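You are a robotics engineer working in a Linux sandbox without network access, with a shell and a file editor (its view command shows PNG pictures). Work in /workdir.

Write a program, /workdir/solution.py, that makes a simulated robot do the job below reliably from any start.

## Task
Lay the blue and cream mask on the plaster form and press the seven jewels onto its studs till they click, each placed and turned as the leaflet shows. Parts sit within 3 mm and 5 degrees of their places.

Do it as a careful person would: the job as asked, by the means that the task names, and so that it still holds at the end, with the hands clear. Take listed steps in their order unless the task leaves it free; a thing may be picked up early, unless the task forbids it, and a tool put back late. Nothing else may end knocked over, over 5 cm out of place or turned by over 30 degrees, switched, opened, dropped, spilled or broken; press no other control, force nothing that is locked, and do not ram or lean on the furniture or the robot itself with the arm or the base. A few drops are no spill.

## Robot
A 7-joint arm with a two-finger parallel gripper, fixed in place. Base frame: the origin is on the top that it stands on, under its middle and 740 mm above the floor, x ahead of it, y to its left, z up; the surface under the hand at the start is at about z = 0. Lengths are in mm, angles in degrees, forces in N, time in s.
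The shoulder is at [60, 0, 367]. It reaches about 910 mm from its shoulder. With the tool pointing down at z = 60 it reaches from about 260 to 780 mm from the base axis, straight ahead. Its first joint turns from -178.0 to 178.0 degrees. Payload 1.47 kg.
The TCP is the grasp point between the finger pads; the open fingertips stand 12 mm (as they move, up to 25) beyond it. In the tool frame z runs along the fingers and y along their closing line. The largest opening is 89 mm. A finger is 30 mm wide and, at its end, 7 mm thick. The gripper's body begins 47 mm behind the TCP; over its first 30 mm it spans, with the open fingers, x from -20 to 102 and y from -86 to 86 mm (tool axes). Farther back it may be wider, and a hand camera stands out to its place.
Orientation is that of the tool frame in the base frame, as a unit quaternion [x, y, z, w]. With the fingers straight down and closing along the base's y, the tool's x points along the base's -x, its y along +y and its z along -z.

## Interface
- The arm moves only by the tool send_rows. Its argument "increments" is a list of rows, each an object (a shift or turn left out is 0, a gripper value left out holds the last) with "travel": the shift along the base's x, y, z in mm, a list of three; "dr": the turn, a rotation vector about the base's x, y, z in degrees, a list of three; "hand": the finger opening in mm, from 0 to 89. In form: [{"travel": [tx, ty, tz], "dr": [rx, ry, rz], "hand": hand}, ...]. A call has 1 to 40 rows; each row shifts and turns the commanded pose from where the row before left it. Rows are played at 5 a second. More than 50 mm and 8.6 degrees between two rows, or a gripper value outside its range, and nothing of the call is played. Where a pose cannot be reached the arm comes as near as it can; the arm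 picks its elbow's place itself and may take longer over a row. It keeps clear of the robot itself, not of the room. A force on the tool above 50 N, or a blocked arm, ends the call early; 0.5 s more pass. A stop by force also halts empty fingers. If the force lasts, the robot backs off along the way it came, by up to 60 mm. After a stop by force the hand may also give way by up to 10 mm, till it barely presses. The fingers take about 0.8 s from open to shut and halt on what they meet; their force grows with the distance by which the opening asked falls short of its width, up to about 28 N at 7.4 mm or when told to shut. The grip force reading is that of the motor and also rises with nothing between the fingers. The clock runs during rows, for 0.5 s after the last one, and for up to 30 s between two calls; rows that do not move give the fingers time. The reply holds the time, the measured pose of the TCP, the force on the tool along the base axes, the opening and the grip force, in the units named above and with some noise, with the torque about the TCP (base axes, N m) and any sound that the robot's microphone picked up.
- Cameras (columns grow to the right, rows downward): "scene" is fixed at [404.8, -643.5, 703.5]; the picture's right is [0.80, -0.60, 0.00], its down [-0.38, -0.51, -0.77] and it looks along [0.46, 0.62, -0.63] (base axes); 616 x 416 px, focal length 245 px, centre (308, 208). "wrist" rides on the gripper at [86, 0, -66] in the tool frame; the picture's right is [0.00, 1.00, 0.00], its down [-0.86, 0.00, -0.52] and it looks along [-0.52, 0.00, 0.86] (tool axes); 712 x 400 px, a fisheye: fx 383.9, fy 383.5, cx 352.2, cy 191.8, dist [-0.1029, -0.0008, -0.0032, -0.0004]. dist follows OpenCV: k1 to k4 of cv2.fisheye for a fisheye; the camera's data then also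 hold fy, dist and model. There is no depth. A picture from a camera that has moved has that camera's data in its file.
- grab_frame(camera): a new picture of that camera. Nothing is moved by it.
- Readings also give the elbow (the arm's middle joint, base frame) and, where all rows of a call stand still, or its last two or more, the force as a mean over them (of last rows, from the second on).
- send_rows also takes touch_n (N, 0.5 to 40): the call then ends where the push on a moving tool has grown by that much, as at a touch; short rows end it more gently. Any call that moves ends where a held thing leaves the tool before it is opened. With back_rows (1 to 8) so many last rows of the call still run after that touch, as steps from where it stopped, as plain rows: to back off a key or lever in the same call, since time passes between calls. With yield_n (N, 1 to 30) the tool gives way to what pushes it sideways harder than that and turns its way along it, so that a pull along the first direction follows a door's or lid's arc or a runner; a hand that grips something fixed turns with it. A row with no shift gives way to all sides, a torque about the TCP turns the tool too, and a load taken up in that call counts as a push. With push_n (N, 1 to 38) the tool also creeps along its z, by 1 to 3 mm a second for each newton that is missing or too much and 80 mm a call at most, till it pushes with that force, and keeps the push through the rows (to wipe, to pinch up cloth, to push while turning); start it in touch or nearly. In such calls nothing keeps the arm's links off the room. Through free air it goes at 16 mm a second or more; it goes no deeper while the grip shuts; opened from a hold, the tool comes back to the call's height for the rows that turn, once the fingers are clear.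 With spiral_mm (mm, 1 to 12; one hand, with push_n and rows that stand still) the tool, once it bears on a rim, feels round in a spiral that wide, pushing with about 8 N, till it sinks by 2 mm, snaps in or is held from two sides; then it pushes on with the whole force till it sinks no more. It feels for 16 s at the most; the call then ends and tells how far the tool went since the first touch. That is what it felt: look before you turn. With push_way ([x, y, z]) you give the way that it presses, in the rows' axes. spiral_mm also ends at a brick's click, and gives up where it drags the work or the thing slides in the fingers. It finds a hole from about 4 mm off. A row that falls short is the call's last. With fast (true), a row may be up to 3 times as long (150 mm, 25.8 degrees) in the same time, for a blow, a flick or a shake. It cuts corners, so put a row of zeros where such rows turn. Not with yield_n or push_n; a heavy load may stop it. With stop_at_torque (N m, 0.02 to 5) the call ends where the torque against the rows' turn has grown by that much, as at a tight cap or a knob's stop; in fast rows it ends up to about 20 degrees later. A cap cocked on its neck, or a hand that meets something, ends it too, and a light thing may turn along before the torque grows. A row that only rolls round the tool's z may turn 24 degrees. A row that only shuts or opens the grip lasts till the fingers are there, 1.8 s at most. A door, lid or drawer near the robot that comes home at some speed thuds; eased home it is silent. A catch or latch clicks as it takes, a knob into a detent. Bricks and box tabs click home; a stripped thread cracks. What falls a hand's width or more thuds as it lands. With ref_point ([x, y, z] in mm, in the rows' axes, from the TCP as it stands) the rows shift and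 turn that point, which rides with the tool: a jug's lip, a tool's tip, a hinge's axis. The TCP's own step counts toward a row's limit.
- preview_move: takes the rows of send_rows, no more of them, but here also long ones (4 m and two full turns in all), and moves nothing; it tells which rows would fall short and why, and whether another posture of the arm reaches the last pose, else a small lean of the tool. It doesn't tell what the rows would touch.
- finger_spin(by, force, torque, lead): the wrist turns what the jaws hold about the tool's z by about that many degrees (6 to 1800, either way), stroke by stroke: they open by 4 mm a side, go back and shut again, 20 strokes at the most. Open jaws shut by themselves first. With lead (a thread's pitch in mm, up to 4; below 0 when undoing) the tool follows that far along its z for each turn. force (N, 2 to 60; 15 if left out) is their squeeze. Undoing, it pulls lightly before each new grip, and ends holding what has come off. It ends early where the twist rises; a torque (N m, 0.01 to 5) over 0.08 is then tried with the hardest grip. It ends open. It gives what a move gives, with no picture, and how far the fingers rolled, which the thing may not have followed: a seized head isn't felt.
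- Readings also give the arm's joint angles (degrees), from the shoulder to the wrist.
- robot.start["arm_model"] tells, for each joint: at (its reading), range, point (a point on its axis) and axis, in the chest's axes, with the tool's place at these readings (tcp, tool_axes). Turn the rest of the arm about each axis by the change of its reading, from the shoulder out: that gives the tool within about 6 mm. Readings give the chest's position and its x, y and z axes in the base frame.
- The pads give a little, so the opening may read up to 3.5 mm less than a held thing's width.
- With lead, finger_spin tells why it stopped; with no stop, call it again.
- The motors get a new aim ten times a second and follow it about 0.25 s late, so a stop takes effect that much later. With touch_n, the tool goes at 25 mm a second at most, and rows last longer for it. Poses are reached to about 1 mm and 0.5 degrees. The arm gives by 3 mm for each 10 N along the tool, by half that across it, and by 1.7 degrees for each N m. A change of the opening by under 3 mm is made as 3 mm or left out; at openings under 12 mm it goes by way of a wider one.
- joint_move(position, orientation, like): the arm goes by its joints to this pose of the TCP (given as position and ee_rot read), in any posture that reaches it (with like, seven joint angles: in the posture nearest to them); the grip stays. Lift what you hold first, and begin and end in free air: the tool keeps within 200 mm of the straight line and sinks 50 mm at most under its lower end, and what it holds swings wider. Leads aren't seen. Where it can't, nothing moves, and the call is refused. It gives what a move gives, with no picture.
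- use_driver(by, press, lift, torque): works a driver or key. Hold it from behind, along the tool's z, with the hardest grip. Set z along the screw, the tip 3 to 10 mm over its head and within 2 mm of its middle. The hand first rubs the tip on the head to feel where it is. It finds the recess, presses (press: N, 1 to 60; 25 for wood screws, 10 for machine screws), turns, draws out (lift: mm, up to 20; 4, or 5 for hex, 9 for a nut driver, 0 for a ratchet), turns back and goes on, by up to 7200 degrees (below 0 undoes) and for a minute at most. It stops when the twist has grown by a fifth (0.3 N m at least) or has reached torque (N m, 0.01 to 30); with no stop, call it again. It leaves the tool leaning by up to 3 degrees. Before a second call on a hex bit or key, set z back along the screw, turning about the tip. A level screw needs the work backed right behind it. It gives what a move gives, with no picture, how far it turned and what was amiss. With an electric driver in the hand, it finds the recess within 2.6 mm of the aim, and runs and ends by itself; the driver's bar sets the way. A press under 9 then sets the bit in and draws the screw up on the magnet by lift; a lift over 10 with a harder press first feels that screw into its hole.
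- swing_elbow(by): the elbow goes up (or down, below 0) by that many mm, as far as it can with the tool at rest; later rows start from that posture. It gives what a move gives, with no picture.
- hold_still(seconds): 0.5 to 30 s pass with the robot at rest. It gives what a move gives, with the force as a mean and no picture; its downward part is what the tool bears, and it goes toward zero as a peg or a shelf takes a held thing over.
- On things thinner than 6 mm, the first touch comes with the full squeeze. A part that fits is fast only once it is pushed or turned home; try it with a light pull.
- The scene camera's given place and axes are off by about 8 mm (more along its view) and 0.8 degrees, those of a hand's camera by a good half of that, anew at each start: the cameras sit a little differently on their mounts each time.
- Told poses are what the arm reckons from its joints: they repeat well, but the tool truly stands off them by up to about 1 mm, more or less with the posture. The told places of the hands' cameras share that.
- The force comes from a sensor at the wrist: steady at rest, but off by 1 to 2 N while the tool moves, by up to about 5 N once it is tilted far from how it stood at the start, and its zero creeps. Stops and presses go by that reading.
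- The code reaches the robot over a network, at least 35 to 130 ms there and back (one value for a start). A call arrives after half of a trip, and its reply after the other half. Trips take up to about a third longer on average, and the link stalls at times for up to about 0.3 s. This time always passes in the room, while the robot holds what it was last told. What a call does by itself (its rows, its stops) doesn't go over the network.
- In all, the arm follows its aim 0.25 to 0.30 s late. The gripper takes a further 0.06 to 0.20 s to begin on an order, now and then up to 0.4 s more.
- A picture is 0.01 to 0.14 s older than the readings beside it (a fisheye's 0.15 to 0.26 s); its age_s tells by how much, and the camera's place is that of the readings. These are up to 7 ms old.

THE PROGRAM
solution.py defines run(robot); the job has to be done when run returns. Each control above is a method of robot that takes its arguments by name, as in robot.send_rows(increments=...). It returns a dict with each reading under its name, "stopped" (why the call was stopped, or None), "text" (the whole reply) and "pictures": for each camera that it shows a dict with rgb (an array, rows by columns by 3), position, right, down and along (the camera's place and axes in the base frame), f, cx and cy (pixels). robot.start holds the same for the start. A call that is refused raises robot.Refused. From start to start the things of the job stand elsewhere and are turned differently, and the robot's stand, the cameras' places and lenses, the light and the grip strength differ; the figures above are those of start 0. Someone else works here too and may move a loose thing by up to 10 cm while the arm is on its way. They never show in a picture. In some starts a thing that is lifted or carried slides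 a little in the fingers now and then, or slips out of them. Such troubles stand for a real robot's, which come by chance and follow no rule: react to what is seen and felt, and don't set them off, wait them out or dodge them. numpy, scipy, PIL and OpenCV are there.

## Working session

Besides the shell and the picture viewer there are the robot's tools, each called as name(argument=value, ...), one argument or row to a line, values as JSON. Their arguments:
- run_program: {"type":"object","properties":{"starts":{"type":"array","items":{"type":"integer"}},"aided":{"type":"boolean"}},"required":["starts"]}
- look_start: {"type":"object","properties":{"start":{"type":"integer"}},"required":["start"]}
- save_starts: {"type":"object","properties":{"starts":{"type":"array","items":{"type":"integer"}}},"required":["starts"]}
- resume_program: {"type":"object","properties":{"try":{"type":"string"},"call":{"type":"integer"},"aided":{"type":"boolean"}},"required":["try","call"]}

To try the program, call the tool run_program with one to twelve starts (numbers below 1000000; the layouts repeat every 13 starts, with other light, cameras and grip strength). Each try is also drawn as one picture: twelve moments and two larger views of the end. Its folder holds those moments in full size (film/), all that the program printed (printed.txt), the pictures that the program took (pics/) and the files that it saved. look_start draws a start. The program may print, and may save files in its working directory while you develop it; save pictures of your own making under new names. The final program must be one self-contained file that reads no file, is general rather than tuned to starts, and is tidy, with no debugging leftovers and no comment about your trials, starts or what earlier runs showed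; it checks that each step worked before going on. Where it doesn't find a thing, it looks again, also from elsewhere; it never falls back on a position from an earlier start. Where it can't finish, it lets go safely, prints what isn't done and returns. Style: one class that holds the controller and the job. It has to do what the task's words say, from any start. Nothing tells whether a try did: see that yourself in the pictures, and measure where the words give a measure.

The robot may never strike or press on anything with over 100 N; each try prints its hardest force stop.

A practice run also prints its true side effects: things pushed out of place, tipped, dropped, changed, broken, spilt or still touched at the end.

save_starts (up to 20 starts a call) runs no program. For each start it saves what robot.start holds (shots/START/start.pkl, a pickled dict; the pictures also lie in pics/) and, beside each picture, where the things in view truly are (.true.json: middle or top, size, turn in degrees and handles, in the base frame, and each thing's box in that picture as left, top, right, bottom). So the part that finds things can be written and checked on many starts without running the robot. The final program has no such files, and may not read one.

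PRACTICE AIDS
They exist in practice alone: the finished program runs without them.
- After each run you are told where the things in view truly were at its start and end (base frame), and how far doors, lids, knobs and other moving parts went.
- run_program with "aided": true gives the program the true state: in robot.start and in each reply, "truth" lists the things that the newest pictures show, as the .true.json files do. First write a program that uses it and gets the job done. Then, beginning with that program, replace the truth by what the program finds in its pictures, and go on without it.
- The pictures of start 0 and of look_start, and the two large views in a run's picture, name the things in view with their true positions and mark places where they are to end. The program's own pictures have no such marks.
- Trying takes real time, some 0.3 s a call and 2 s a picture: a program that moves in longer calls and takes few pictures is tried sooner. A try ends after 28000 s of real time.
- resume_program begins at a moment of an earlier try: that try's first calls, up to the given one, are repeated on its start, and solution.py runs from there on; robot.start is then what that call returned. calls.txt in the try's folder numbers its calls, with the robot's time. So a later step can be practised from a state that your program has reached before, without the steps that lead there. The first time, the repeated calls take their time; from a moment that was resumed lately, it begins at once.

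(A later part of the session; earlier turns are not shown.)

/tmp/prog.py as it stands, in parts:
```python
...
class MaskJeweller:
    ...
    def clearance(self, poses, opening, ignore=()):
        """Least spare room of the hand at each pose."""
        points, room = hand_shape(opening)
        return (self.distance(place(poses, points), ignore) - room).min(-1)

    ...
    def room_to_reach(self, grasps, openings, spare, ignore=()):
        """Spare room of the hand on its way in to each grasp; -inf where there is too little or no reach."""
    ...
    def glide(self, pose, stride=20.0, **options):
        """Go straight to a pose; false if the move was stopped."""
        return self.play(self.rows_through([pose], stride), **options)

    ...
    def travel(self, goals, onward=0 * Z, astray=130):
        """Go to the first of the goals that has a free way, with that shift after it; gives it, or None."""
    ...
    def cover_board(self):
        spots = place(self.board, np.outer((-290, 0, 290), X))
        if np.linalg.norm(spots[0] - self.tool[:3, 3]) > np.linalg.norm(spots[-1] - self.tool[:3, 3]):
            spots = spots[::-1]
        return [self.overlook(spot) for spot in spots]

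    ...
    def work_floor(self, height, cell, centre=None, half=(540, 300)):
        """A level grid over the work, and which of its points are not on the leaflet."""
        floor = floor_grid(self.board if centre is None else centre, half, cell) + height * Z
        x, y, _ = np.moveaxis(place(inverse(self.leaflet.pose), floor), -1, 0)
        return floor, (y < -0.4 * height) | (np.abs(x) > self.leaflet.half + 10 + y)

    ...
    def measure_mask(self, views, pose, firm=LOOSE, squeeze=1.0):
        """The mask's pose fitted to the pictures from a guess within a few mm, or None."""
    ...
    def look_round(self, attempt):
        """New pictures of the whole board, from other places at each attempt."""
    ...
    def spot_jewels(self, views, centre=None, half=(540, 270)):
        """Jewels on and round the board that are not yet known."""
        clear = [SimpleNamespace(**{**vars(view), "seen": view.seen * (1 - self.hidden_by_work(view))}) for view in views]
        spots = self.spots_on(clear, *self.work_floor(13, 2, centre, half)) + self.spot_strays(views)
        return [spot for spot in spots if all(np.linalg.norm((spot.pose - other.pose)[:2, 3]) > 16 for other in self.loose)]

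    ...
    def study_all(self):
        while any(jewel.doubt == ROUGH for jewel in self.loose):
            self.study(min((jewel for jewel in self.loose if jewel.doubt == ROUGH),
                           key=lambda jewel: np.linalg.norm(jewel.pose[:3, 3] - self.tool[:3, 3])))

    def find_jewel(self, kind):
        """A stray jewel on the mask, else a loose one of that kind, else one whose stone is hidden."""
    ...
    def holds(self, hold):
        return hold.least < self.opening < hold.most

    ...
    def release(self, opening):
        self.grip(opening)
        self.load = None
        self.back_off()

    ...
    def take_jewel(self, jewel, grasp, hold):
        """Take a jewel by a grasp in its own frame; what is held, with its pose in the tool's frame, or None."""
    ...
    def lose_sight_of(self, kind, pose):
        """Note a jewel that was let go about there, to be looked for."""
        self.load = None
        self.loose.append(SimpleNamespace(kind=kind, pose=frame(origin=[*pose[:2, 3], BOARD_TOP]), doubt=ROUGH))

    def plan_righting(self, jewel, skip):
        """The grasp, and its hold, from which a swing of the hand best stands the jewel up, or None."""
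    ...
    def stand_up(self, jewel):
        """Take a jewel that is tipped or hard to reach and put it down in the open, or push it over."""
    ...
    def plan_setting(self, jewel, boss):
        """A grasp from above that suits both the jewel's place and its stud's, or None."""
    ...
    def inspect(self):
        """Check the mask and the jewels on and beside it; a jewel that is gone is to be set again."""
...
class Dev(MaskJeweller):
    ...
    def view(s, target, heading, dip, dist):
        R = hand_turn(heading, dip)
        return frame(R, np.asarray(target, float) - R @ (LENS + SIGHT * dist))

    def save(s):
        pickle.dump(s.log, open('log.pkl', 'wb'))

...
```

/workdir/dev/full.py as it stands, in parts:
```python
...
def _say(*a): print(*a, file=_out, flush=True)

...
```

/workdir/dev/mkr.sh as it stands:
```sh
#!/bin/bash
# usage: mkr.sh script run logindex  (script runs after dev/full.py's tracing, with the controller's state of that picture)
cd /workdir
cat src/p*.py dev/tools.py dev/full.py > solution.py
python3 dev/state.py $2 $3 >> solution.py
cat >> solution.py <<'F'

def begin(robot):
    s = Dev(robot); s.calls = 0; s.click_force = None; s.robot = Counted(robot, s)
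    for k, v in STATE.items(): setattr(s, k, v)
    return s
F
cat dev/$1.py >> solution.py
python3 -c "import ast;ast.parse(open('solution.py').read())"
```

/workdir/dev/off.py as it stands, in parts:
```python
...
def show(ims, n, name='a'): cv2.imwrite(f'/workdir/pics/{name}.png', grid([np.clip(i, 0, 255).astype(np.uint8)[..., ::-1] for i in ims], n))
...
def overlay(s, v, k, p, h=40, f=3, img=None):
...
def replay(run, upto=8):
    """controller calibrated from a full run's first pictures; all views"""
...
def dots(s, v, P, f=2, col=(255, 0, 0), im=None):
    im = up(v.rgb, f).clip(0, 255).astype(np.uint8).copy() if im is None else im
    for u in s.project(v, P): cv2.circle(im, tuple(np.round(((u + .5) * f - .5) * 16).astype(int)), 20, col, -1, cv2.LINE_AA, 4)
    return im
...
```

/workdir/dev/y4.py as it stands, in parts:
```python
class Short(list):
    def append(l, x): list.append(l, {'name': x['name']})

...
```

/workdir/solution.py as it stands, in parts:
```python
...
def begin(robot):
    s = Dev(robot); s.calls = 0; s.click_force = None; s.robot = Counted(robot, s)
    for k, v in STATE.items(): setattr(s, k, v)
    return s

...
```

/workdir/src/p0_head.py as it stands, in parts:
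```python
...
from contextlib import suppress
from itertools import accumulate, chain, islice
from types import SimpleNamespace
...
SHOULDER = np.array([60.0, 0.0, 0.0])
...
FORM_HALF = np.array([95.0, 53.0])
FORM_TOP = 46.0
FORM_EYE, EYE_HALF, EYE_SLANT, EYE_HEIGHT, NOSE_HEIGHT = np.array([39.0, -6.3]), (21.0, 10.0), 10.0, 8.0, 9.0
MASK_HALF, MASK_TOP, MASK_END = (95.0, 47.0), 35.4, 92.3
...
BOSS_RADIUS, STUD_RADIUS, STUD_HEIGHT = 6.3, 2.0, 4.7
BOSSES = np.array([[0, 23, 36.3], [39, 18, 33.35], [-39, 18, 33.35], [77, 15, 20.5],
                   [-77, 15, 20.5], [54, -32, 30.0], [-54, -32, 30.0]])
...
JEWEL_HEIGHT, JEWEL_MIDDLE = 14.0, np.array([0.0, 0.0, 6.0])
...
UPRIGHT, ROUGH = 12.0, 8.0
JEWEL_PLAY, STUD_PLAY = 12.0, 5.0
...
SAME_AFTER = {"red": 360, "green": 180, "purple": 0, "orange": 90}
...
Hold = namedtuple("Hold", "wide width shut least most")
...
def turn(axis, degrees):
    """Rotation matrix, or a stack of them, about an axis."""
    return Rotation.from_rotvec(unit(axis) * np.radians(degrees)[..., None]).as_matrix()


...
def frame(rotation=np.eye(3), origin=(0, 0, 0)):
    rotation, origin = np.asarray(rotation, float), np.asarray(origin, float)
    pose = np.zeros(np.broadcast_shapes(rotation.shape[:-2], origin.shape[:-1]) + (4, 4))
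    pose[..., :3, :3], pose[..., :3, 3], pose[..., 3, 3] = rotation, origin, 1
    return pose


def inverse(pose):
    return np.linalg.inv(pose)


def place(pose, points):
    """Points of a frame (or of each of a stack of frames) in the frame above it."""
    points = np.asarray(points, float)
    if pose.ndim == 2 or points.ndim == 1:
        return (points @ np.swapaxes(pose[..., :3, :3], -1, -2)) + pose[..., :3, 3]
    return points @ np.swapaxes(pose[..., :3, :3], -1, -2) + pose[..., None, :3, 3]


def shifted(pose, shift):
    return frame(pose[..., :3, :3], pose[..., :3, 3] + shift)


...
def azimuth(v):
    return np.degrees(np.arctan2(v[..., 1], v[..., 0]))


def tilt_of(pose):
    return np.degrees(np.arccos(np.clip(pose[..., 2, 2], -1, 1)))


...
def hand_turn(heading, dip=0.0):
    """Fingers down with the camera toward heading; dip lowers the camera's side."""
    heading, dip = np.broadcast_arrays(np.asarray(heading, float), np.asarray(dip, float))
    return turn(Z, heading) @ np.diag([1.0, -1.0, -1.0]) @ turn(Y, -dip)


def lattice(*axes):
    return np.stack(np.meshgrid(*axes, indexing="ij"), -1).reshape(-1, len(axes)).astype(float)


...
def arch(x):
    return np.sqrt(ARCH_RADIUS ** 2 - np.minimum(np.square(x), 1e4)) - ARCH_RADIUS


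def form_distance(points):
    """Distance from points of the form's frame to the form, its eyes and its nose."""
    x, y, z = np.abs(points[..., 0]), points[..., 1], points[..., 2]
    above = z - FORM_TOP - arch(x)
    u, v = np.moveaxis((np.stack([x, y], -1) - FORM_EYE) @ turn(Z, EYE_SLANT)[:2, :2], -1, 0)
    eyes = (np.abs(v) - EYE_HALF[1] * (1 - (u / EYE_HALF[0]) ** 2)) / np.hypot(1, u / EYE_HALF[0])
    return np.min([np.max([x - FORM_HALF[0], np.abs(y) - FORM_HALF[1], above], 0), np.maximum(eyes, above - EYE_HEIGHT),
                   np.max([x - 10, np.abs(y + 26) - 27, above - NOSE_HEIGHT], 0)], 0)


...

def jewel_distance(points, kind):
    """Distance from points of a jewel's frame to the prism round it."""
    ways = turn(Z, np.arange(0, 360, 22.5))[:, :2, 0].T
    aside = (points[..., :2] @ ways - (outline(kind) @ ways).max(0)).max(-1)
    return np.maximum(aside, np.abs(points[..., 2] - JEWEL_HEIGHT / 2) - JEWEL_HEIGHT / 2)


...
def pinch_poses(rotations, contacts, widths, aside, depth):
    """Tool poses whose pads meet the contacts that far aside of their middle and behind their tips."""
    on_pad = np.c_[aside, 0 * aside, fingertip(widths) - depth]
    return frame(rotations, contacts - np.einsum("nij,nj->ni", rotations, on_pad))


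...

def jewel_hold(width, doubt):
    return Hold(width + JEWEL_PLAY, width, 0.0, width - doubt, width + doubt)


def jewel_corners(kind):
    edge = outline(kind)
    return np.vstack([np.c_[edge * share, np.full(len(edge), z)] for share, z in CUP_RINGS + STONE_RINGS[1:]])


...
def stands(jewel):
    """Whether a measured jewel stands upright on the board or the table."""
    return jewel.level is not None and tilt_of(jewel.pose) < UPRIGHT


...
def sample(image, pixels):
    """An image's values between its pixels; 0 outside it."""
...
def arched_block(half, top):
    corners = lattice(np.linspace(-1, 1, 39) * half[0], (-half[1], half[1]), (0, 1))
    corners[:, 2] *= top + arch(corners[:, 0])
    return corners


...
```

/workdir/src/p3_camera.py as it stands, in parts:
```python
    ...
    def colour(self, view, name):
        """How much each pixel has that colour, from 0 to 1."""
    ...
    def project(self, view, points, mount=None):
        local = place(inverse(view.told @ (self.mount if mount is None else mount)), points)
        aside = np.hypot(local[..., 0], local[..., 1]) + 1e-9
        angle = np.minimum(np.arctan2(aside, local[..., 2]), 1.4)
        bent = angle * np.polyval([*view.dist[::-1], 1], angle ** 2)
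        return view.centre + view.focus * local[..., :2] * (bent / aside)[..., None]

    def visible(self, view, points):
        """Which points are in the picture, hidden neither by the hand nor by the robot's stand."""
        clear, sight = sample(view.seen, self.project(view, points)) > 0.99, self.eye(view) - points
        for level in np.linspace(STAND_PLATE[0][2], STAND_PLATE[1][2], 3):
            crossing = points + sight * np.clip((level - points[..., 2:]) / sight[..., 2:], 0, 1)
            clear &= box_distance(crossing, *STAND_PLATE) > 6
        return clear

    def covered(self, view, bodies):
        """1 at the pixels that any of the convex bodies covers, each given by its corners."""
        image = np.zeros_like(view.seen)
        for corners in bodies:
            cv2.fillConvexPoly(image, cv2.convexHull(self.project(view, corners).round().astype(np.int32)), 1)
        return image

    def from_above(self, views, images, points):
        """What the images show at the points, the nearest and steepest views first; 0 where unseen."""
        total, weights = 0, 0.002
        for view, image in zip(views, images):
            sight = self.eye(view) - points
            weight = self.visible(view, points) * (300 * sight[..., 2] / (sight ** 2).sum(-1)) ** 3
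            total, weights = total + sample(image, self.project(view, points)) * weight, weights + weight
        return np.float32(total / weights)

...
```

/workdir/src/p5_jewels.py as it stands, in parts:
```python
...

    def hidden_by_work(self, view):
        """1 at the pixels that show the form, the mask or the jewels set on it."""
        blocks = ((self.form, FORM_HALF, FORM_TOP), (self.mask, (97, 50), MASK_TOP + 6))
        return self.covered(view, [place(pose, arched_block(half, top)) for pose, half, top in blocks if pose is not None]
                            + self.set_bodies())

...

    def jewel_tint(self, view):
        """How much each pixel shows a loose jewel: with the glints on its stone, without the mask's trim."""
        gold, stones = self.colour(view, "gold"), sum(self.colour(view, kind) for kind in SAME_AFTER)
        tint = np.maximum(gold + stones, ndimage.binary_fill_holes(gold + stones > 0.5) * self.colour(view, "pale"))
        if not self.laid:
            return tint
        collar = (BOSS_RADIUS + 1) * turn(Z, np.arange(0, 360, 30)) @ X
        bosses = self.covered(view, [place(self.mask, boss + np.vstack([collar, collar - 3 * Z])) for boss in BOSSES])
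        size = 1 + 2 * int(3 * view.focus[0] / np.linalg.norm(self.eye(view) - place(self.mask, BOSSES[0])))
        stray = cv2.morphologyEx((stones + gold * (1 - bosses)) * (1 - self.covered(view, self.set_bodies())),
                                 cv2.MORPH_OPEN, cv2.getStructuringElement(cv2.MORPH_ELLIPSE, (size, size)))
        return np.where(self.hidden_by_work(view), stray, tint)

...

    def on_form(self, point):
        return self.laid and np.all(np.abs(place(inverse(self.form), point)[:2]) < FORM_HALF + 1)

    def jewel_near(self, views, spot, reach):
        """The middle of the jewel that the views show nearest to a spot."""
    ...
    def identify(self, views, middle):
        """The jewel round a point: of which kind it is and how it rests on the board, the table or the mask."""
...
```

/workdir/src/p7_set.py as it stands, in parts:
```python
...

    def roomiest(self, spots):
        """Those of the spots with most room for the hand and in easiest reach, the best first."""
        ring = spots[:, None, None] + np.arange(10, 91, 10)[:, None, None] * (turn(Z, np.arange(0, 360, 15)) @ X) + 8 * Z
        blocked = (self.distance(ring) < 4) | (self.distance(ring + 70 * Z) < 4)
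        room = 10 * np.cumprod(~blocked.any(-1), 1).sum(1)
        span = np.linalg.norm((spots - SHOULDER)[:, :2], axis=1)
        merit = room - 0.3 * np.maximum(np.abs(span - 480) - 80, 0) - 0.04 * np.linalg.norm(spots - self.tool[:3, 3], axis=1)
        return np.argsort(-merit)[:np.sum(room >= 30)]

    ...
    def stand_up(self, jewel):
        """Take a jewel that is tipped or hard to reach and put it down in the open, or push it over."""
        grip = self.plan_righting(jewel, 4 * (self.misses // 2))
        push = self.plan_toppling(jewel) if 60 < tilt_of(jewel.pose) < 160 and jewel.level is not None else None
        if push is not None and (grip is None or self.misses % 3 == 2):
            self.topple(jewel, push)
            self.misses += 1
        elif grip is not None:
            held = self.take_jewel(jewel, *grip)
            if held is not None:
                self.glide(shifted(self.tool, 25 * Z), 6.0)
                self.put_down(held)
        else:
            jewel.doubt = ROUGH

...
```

```bash
cd /workdir && grep inspect runs/030_start0/trace.txt | cut -c1-120; cat dev/state.py; cat > dev/z9.py <<'E'

def where(s, j):
    T = sorted([t for t in s.things if t['name'].endswith('jewel')], key=lambda t: np.linalg.norm(t['centre'] - place(j.pose, JEWEL_MIDDLE)))
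    t = T[0]; e = np.linalg.norm(t['centre'] - place(j.pose, JEWEL_MIDDLE))
    return '%s%s t%d%s' % (t['name'][0], np.int32(place(inverse(s.form), t['centre'])), t['tilt'], '' if e < 5 and abs(t['tilt'] - tilt_of(j.pose)) < 15 and t['name'][0] == j.kind[0] else '(SEEN %s t%d off %d)' % (j.kind[0], tilt_of(j.pose), e))

def run(robot):
    s = begin(robot); rng = np.random.default_rng(SEED); s.laid = True
    s.overview = s.cover_board(); s.inspect(); keep = []
    for n in range(COUNT):
        kind = KINDS[n % len(KINDS)]; line = ''
        try:
            for step in range(8):
                j = s.find_jewel(kind)
                plan = s.plan_setting(j, 6 if kind == 'orange' else 4) if j.kind == kind and stands(j) and s.misses % 4 < 2 else None
                held = s.take_jewel(j, plan.grasp, plan.hold) if plan else s.stand_up(j)
                if held: break
                line += ' [%s]' % where(s, j)
            else:
                print(line, 'STUCK'); break
            s.glide(shifted(s.tool, 25 * Z), 6.0)
            for _ in range(20):
                off = np.r_[rng.uniform(-65, 65), rng.uniform(-35, 35), rng.choice([85, 100, 120])]
                goal = frame(hand_turn(azimuth(s.form[:3, 3] - SHOULDER) + rng.uniform(-60, 60)), place(s.form, off) + 15 * Z)
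                if s.travel(goal) is not None or not s.holds(held.hold): break
            s.lose_sight_of(held.kind, s.tool @ held.pose); s.release(held.hold.wide); _say('--- drop', n)
            count = len([1 for o in s.loose if o.doubt != ROUGH]); old = list(s.loose); s.log = s.log[-1:]
            s.inspect(); s.study_all()
            new = [o for o in s.loose if all(o is not p for p in old)]
            for attempt in range(3):
                if new: break
                s.loose += s.spot_jewels(s.look_round(attempt)); s.study_all(); new = [o for o in s.loose if all(o is not p for p in old)]; line += ' search'
            if not new or any(o.level is None for o in new): keep += s.log[-14:]
            print(line, '|', ' '.join(where(s, o) + ('M' if o.level is None else '') for o in new) or 'LOST', len(s.set))
        except Unfinished as e:
            print(line, 'FAILED', e); break
    s.log = keep + s.log[-14:]; s.save()
SEED, COUNT, KINDS = 1, 24, ('orange', 'purple', 'orange')
E
```

```text
[198|49] inspect  least share 1.00
[261|59] inspect  least share 1.00
[315|68] inspect 0:0.1/3.1 least share 0.77
[358|74] inspect 0:0.6/3.0 1:0.5/1.3 least share 0.75
[395|81] inspect 0:0.4/3.1 1:0.5/0.1 least share 0.75
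[447|90] inspect 0:0.5/4.0 1:0.4/0.9 2:0.6/0.3 least share 0.74
[490|96] inspect 0:1.0/3.7 1:0.3/0.2 2:0.4/0.5 3:0.7/0.0 least share 0.61
[535|102] inspect 0:0.5/3.2 1:0.4/0.7 2:0.6/1.2 3:0.8/0.0 4:1.2/0.0 least share 0.60
[578|108] inspect 0:1.1/4.2 1:0.6/0.4 2:0.4/0.7 3:0.6/0.0 4:0.6/0.0 5:1.2/2.2 least share 0.62
[619|114] inspect 0:0.3/3.2 1:0.3/0.2 2:0.2/0.8 3:0.4/0.0 4:0.6/0.0 5:1.3/2.1 6:1.3/2.7 least share 0.59
import pickle,sys,glob
def state(run, index=-1):
    L=pickle.load(open(f'/workdir/runs/{run}/log.pkl','rb'))
    return L[index]['state']
if __name__=='__main__':
    print("\nSTATE = pickle.loads(%r)"%pickle.dumps(state(sys.argv[1],int(sys.argv[2]))))
```

```bash
cd /workdir && dev/mkr.sh z9 030_start0 89; sed -n 22,48p runs/030_start0/trace.txt | cut -c1-200
```

```text
[160|42] straighten 
[170|43] take True want 20.9 got 21.2
[176|45] measure_mask moved [0.7 0.3 0.1] [-0.   0.1  0.2] 0.74
[176|45] slide 1.6 [ 5.1 -0.2 21.1] y-89 t0 > [ 3.4 -0.8 21.7] y-82 t3
   let go at tilt, fall, off (1, 0.1, -40.5) [383.  239.4   9.2] yaw -53.5 tilt 0.5 hand 0
[198|49] find_mask [249.1 519.5  23.8] yaw -41.8 tilt 0.2{blue a [250 520  46] y-42 t0} 0.84
[198|49] follow_form rel seat [-0.2  0.5 -1.2] [ 0.3 -0.2 -0. ]
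[198|49] inspect  least share 1.00
[207|52] identify red [380.9 238.3   8.8] yaw -45.3 tilt 1.3 share 0.75 views 3{red te [384 241  16] y-45 t0}
[219|53] take True want 20.9 got 20.8
[225|55] measure_mask moved [-0.   0.8  0.2] [-0.1  0.1 -0. ] 0.81
[225|55] slide 0.3 [ 5.5  1.1 20.4] y-105 t0 > [ 4.3  1.2 20.5] y-105 t0
[239] press False [ 0.4 -0.1 -1.3] F[-0.  0.  2.] -> [-0.3 -0.   2.9] F[0. 0. 4.] [0.2 0.6 0.1] click at None
   let go at tilt, fall, off (1, 0.2, -40.7) [382.9 239.7   9.3] yaw -68.8 tilt 0.8 hand 0
[261|59] find_mask [249.2 519.7  23.5] yaw -41.7 tilt 0.1{blue a [250 520  46] y-42 t0} 0.88
[261|59] follow_form rel seat [-0.4  0.6 -1.1] [ 0.5 -0.2 -0. ]
[261|59] inspect  least share 1.00
[270|62] identify red [383.1 238.7   8.4] yaw -65.5 tilt 0.1 share 0.75 views 3{red te [387 240  16] y-66 t0}
[282|63] take True want 20.9 got 20.8
[288|65] measure_mask moved [-0.1  0.8  0.2] [-0.1  0.  -0.1] 0.78
[288|65] slide 0.0 [ 4.9  1.5 21.1] y-105 t0 > [ 5.4  1.9 20.9] y-105 t1
[300] HEARD pop
[301] press True [ 0.2  0.3 -1.5] F[-0. -0.  1.] -> [-0.5  0.4  3.6] F[-1. -0.  6.] [ 0.3 -0.7  0.1] click at 10
[315|68] find_mask [249.2 519.2  23.7] yaw -41.8 tilt 0.2{blue a [250 520  46] y-42 t0} 0.88
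[315|68] follow_form rel seat [ 0.1  0.4 -0.8] [ 0.   0.2 -0. ]
[315|68] inspect 0:0.1/3.1 least share 0.77
[327|69] take True want 17.0 got 16.8
```

resume_program(
  try="030_start0",
  call=447,
  aided=true,
)

```text
start 0: the program ran to its end; ended at 1201 s after 250 calls; force stops 0; side effects: none; picture: runs/035_start0/film.png
truly, at the start (base frame, mm): plaster face form middle [249.0, 519.0, 37.0], turned -42.0 degrees; blue and cream mask middle [334.0, 765.0, 32.0], turned 98.0 degrees; red teardrop jewel middle [449.0, 264.0, 7.0], turned -135.0 degrees; green pointed jewel middle [267.0, 299.0, 16.0], turned -166.0 degrees; green pointed jewel middle [231.0, 206.0, 16.0], turned -24.0 degrees; purple round jewel middle [307.0, 315.0, 16.0], turned 1.0 degrees; purple round jewel middle [405.0, 496.0, 16.0], turned -14.0 degrees; orange square jewel middle [167.0, 315.0, 16.0], turned -175.0 degrees; orange square jewel middle [322.0, 149.0, 16.0], turned 106.0 degrees; jewel project board middle [295.0, 540.0, 5.0], turned -90.0 degrees
truly, at the end (base frame, mm): plaster face form middle [248.0, 519.0, 37.0], turned -42.0 degrees; blue and cream mask middle [250.0, 520.0, 46.0], turned -42.0 degrees; red teardrop jewel middle [267.0, 540.0, 68.0], turned -40.0 degrees; green pointed jewel middle [291.0, 508.0, 64.0], turned -42.0 degrees; green pointed jewel middle [232.0, 560.0, 64.0], turned 138.0 degrees; purple round jewel middle [247.0, 527.0, 68.0], turned 108.0 degrees; orange square jewel middle [167.0, 315.0, 16.0], turned -175.0 degrees; orange square jewel middle [284.0, 570.0, 17.0], turned 152.0 degrees; jewel project board middle [295.0, 540.0, 5.0], turned -90.0 degrees; jewel leaflet middle [571.0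, 543.0, 133.0], turned -94.0 degrees
 search search search | LOST 3
 | p[-6  6 57] t122M 3
 [p[-6  6 57] t122] [p[-6  6 57] t122] [p[-6  6 57] t122] [p[-6  6 57] t122] [p[-6  6 57] t122] [p[-6  6 57] t122] [p[-6  6 57] t122] [p[-6  6 57] t122] STUCK
```

```bash
cd /workdir && cat > /tmp/e.py <<'E'
from dev.sub import *
cut('src/p5_jewels.py','    def hidden_by_work(self','    def jewel_tint(','''    def blocks(self):
        """The form and the mask as arched blocks: their poses, their half sizes and their heights."""
        if self.laid:
            return [(self.form, FORM_HALF, FORM_TOP + JEWEL_HEIGHT + 6)]
        blocks = (self.form, FORM_HALF, FORM_TOP), (self.mask, np.add(MASK_HALF, 3), MASK_TOP + 6)
        return [block for block in blocks if block[0] is not None]

    def in_sight(self, view, points):
        """Which points on the floor are hidden neither by the form nor by the mask."""
        clear = True
        for pose, half, top in self.blocks():
            eye, local = place(inverse(pose), self.eye(view))[:2], place(inverse(pose), points)[..., :2]
            shade = sample(self.covered(view, [place(pose, arched_block(half, top))]), self.project(view, points))
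            clear &= (shade == 0) | ((local * np.sign(eye) > half) & (np.abs(eye) > half)).any(-1)
        return clear

''')
cut('src/p5_jewels.py','        size = 1 + 2 * int(3','    def on_form(','''        jewels = self.covered(view, [place(self.mask, BOSSES[boss] + 1.1 * jewel_corners(kind)) for boss, kind in self.set.items()])
        size = 1 + 2 * int(3 * view.focus[0] / np.linalg.norm(self.eye(view) - place(self.mask, BOSSES[0])))
        stray = cv2.morphologyEx((stones + gold * (1 - bosses)) * (1 - jewels), cv2.MORPH_OPEN,
                                 cv2.getStructuringElement(cv2.MORPH_ELLIPSE, (size, size)))
        return np.where(self.covered(view, [place(self.form, arched_block(FORM_HALF, FORM_TOP + 20))]), stray, tint)

    def spots_on(self, views, surface, shown):
        """Small patches of jewel colour on a grid of 2 mm, of which each view shows a part."""
        tint = self.from_above(views, [self.jewel_tint(view) for view in views], surface, shown)
        stones = {kind: cv2.blur(self.from_above(views, [self.colour(view, kind) for view in views], surface, shown), (7, 7))
                  for kind in SAME_AFTER}
        near, round_it = cv2.GaussianBlur(tint, (0, 0), 2.2), cv2.GaussianBlur(tint, (0, 0), 10)
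        peaks = (near == cv2.dilate(near, np.ones((15, 15)))) & (near > 0.3) & (near > 2.2 * round_it)
        spots = []
        for peak in zip(*np.nonzero(peaks)):
            kind = max(stones, key=lambda name: stones[name][peak])
            spots.append(SimpleNamespace(kind=kind if stones[kind][peak] > 0.25 else None, doubt=ROUGH,
                                         pose=frame(origin=surface[peak] - 4 * Z)))
        return spots

    def spot_jewels(self, views, centre=None, half=(540, 270)):
        """Jewels that are not yet known: on and round the board, or loose on the laid mask."""
        floor, free = self.work_floor(13, 2, centre, half)
        spots = self.spots_on(views, floor, [free & self.in_sight(view, floor) for view in views])
        if self.laid:
            x, y = np.meshgrid(*(np.arange(-reach, reach + 1, 2) for reach in FORM_HALF))
            spots += self.spots_on(views, place(self.form, np.dstack([x, y, FORM_TOP + arch(x) + 11])), repeat(True))
        return [spot for spot in spots if all(np.linalg.norm((spot.pose - other.pose)[:2, 3]) > 16 for other in self.loose)]

''')
sub('src/p0_head.py','chain, islice','chain, islice, repeat')
sub('src/p3_camera.py','def from_above(self, views, images, points):','def from_above(self, views, images, points, shown=repeat(True)):')
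sub('src/p3_camera.py','''        for view, image in zip(views, images):
            sight = self.eye(view) - points
            weight = self.visible(view, points) * (''','''        for view, image, clear in zip(views, images, shown):
            sight = self.eye(view) - points
            weight = (clear & self.visible(view, points)) * (''')
sub('src/p7_set.py','    def roomiest(self','''    def plan_lifting(self, jewel, skip):
        """Any grasp, and its hold, that gets a jewel out of a tight place, or None."""
        corners = place(jewel.pose, jewel_corners(jewel.kind))
        heading, dip, aside, depth, play = lattice(np.arange(0, 360, 15), (0, -20, 20, -40, 40), np.arange(-12, 13, 4),
                                                   (2, 3.5, 5, 7), (10, 6)).T
        rotations = hand_turn(heading, dip)
        along = (corners - corners.mean(0)) @ rotations[:, :, 1].T
        near, far = (weights.T @ corners / weights.sum(0)[:, None] for weights in (np.exp(3 * along), np.exp(-3 * along)))
        across, widths = np.abs(np.einsum("nij,ni->jn", rotations, near - far)), np.ptp(along, axis=0)
        skews = np.degrees(np.arctan2(np.hypot(across[0], across[2]), across[1]))
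        cover = np.minimum(depth - across[2] / 2, 15 - np.abs(aside) - across[0] / 2)
        poses = pinch_poses(rotations, (near + far) / 2, widths, aside, depth)
        order = np.argsort(skews / 4 - np.minimum(cover, 5) + np.abs(dip) / 20 - play / 4)
        order = order[((skews < 25) & (cover > 0.5) & (self.clearance(poses, 20, [jewel]) > -4))[order]]
        free = [index for index in order
                if self.clearance(poses[index], widths[index] + play[index], [jewel]) > 0.5]
        free = list(islice((index for index in free if self.room_to_reach(
            poses[[index]], (widths[index] + play[index], widths[index]), 0.5, [jewel])[0] > 0), 0, skip + 1))
        if not free:
            return None
        best = free[-1]
        return inverse(jewel.pose) @ poses[best], jewel_hold(widths[best], 5.0, play[best])

    def roomiest(self''')
sub('src/p0_head.py','''def jewel_hold(width, doubt):
    return Hold(width + JEWEL_PLAY,''','''def jewel_hold(width, doubt, play=JEWEL_PLAY):
    return Hold(width + play,''')
sub('src/p7_set.py','''        if push is not None and (grip is None or self.misses % 3 == 2):''','''        if grip is None and push is None:
            grip = self.plan_lifting(jewel, 4 * (self.misses // 2))
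        if push is not None and (grip is None or self.misses % 3 == 2):''')
E
dev/py /tmp/e.py; cat > dev/z10.py <<'E'
from dev.off import *
import time
s,get,L=replay('035_start0'); print(len(L)); s.laid=True
V=[get(i) for i in (-3,-2,-1)]; s.joints=L[-1]['joints']
j=s.identify(V,s.jewel_near(V,np.array([247,527,68.]),12)); s.loose=[o for o in s.loose if np.linalg.norm(o.pose[:3,3]-j.pose[:3,3])>20]+[j]
print(j.kind,place(j.pose,JEWEL_MIDDLE),tilt_of(j.pose),j.share, (inverse(s.form)@j.pose)[:3,2])
t0=time.time(); r=s.plan_lifting(j,0); print(time.time()-t0)
if r: print(r[1], (inverse(s.form)@j.pose@r[0]), place(inverse(r[0]),JEWEL_MIDDLE))
for ids in ((-3,-2,-1),(3,4,5,6,7,8,9,10,11,12,13)):
    V=[get(i) for i in ids]; s.loose=[]
    print([(o.kind,o.pose[:3,3].round()) for o in s.spot_jewels(V)])
V=[get(i) for i in (-3,-2,-1)]
show([overlay(s,v,j.kind,j.pose,70,3) for v in V],3)
E
dev/py dev/z10.py
```

```text
38
orange [243.8  527.05  66.23] 157.3108839141134 0.7940625994916262 [ 0.09 -0.37 -0.92]
2.424286127090454
[('orange', array([166., 314.,   9.])), ('orange', array([284., 568.,   9.])), ('purple', array([310., 306.,   9.])), (None, array([244., 528.,  63.]))]
[('orange', array([166., 314.,   9.])), (None, array([282., 568.,   9.])), ('purple', array([304., 314.,   9.])), ('purple', array([404., 495.,   9.]))]
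```

View /workdir/pics/a.png

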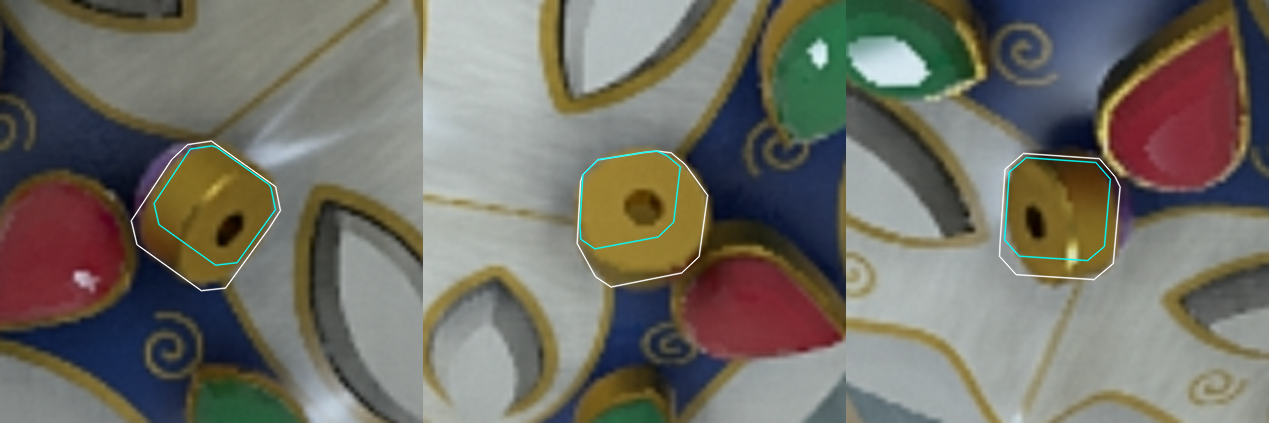

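```bash
cd /workdir && cat > dev/z11.py <<'E'
from dev.off import *
s,get,L=replay('030_start0')
ims=[]
for i in (46,47,48):
    v=get(i); V=[get(k) for k in (46,47,48)]; m=s.measure_mask(V,s.mask)
    y=np.arange(-44,1,4.)
    im=None
    for h,c in ((0,(255,0,0)),(4,(0,255,0)),(8,(0,0,255)),(12,(255,0,255))):
        im=dots(s,v,place(m,np.c_[0*y,y,0*y+MASK_TOP+h]),3,c,im)
    x=np.arange(-20,21,4.)
    im=dots(s,v,place(m,np.c_[x,0*x-32,MASK_TOP+arch(x)]),3,(0,0,0),im)
    u=s.project(v,place(m,[0,-20,40]))*3
    ims.append(cv2.getRectSubPix(im,(420,420),tuple(map(float,u))))
show(ims,3)
E
dev/py dev/z11.py
```

```text
(no output)
```

View /workdir/pics/a.png

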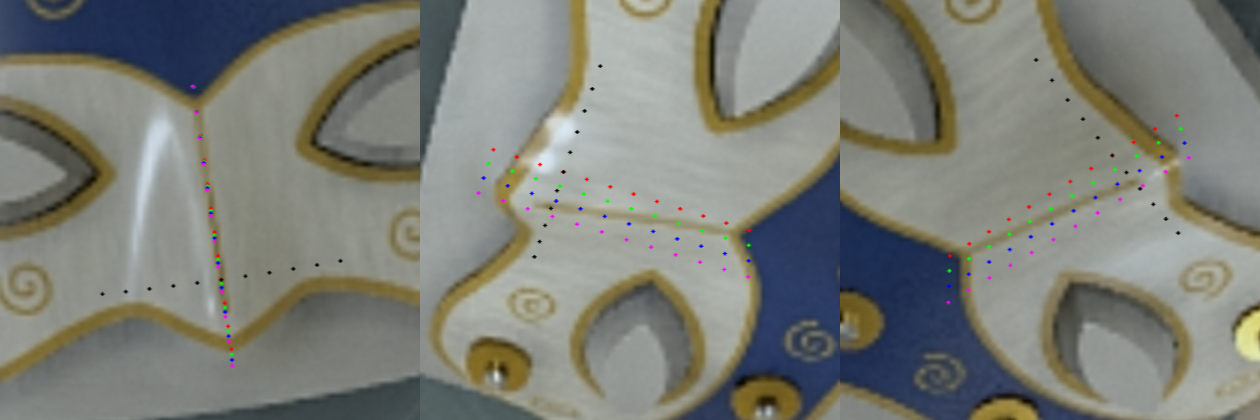

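```bash
cd /workdir && cat > /tmp/e.py <<'E'
from dev.sub import *
cut('src/p0_head.py','def form_distance(points):','def jewel_distance(','''def nose(x, y):
    return np.interp(y, (-36, 3), (NOSE_HEIGHT, 0)) * np.interp(np.abs(x), (3, 16), (1, 0))


def form_distance(points):
    """Distance from points of the form's frame to the form and its eyes."""
    x, y, z = np.abs(points[..., 0]), points[..., 1], points[..., 2]
    above = z - FORM_TOP - arch(x) - nose(x, y)
    u, v = np.moveaxis((np.stack([x, y], -1) - FORM_EYE) @ turn(Z, EYE_SLANT)[:2, :2], -1, 0)
    eyes = (np.abs(v) - EYE_HALF[1] * (1 - (u / EYE_HALF[0]) ** 2)) / np.hypot(1, u / EYE_HALF[0])
    return np.minimum(np.max([x - FORM_HALF[0], np.abs(y) - FORM_HALF[1], above], 0), np.maximum(eyes, above - EYE_HEIGHT))


def mask_distance(points, jewels):
    """Distance from points of the mask's frame to the mask, its bosses and its jewels."""
    x, y, z = np.abs(points[..., 0]), points[..., 1], points[..., 2]
    parts = [np.max([x - MASK_HALF[0], np.abs(y) - MASK_HALF[1], z - MASK_TOP - arch(x) - nose(x, y)], 0)]
    for boss in BOSSES[BOSSES[:, 0] >= 0]:
        aside = np.hypot(x - boss[0], y - boss[1])
        parts += [np.maximum(aside - BOSS_RADIUS, z - boss[2]), np.maximum(aside - STUD_RADIUS, z - boss[2] - STUD_HEIGHT)]
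    return np.min(parts + [jewel_distance(points - BOSSES[boss], kind) - 0.5 for boss, kind in jewels.items()], 0)


''')
sub('src/p0_head.py','np.array([39.0, -6.3]), (21.0, 10.0), 10.0, 8.0, 9.0','np.array([39.0, -6.3]), (21.0, 10.0), 10.0, 8.0, 9.5')
E
dev/py /tmp/e.py; cat > dev/z10.py <<'E'
from dev.off import *
import time
s,get,L=replay('035_start0'); s.laid=True
n=len(L)
for ids in ((-3,-2,-1),(-6,-5,-4),(-9,-8,-7)):
  V=[get(i) for i in ids]; s.joints=L[-1]['joints']; s.set=L[-1]['state']['set']
  for start in ([247,527,68.],[244,528,69.],[246,525,65.]):
    m=s.jewel_near(V,np.array(start),12); j=s.identify(V,m); s.loose=[j]
    r=s.plan_lifting(j,0); q=s.plan_righting(j,0)
    print(m,j.kind,place(j.pose,JEWEL_MIDDLE),round(tilt_of(j.pose)),round(j.share,2),round(j.score), q is not None, r and (round(r[1].wide,1),round(r[1].width,1), (inverse(s.form)@j.pose@r[0])[:3,2], place(inverse(r[0]),JEWEL_MIDDLE)))
E
dev/py dev/z10.py
```

```text
[244. 527.  66.] orange [243.8  527.05  66.23] 157 0.79 194 True (np.float64(26.7), np.float64(20.7), array([-0.19, -0.28, -0.94]), array([-8.13, -0.66, 21.83]))
[244.  526.5  65. ] purple [245.77 526.92  66.69] 123 0.78 210 True (np.float64(26.4), np.float64(20.4), array([-0.19, -0.28, -0.94]), array([-8.3 , -1.14, 20.1 ]))
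[244.5 526.5  65. ] purple [245.76 526.91  66.58] 121 0.78 212 False (np.float64(26.3), np.float64(20.3), array([-0.19, -0.28, -0.94]), array([-8.08, -1.15, 21.52]))
[245.5 527.   64. ] purple [245.8  527.23  66.29] 119 0.84 216 False (np.float64(26.3), np.float64(20.3), array([-0.19, -0.28, -0.94]), array([-7.99, -1.15, 21.49]))
[244. 528.  65.] purple [245.9  527.25  66.02] 121 0.83 215 False (np.float64(26.3), np.float64(20.3), array([-0.19, -0.28, -0.94]), array([-8.27, -1.14, 21.57]))
[244.5 526.5  65. ] purple [245.79 527.24  66.3 ] 119 0.84 216 False (np.float64(26.3), np.float64(20.3), array([-0.19, -0.28, -0.94]), array([-8.  , -1.15, 21.49]))
[244. 527.  66.] purple [245.51 526.9   66.4 ] 125 0.78 209 False (np.float64(26.2), np.float64(20.2), array([-0.19, -0.28, -0.94]), array([-8.45, -1.13, 21.68]))
[244.  526.5  65. ] orange [244.69 527.4   67.76] 118 0.78 195 True (np.float64(26.8), np.float64(20.8), array([ 0.  ,  0.01, -1.  ]), array([-4.81, -1.08, 23.47]))
[244.5 526.5  65. ] purple [245.54 526.87  66.48] 121 0.78 209 False (np.float64(26.3), np.float64(20.3), array([-0.19, -0.28, -0.94]), array([-7.91, -1.15, 21.46]))
```

```bash
cd /workdir; ls; ls src dev runs | head -150; wc -l src/*.py
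```

```text
dev
pics
runs
shots
solution.py
src
src_018
src_023
src_030
start0
dev:
base.py
c1.py
cache
cases.pkl
e1.py
e2.py
e3.py
e4.py
f1.py
f11.npy
full.py
ident.py
j1.py
j2.py
j3.npy
j3.py
j4.py
j5.py
j6.py
j7.py
j8.py
k1.py
k2.py
kin.py
m1.py
m11.npy
m2.py
m3.npy
mask11.npy
mask11b.npy
mk.sh
mkr.sh
mkset.py
off.py
p1.py
py
state.py
sub.py
t1.py
tools.py
toy.py
truth.json
u.py
v.py
x1.py
x2.py
x3.py
x4.py
x5.py
y1.py
y2.py
y3.py
y4.py
y5.py
z1.py
z10.py
z11.py
z2.py
z3.py
z4.py
z5.py
z6.py
z7.py
z8.py
z9.py

runs:
003_start6
004_start6
005_start11
006_start0
006_start10
006_start3
006_start8
007_start4
008_start11
009_start11
010_start11
011_start11
012_start11
013_start12
014_start5
015_start2
015_start24
015_start8
016_start1
016_start12
016_start13
016_start16
016_start17
016_start18
016_start22
016_start23
016_start6
016_start7
017_start3
018_start3
019_start3
020_start0
020_start1
020_start5
020_start8
021_start1
022_start8
023_start0
023_start8
024_start0
025_start0
026_start8
027_start8
028_start8
029_start8
030_start0
030_start1
030_start2
030_start5
032_start2
033_start2
034_start2
035_start0

src:
p0_head.py
p1_init.py
p2_arm.py
p3_camera.py
p4_survey.py
p5_jewels.py
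p6_mask.py
p7_set.py
  451 src/p0_head.py
   16 src/p1_init.py
  239 src/p2_arm.py
  159 src/p3_camera.py
  223 src/p4_survey.py
  191 src/p5_jewels.py
  162 src/p6_mask.py
  335 src/p7_set.py
 1776 total
```

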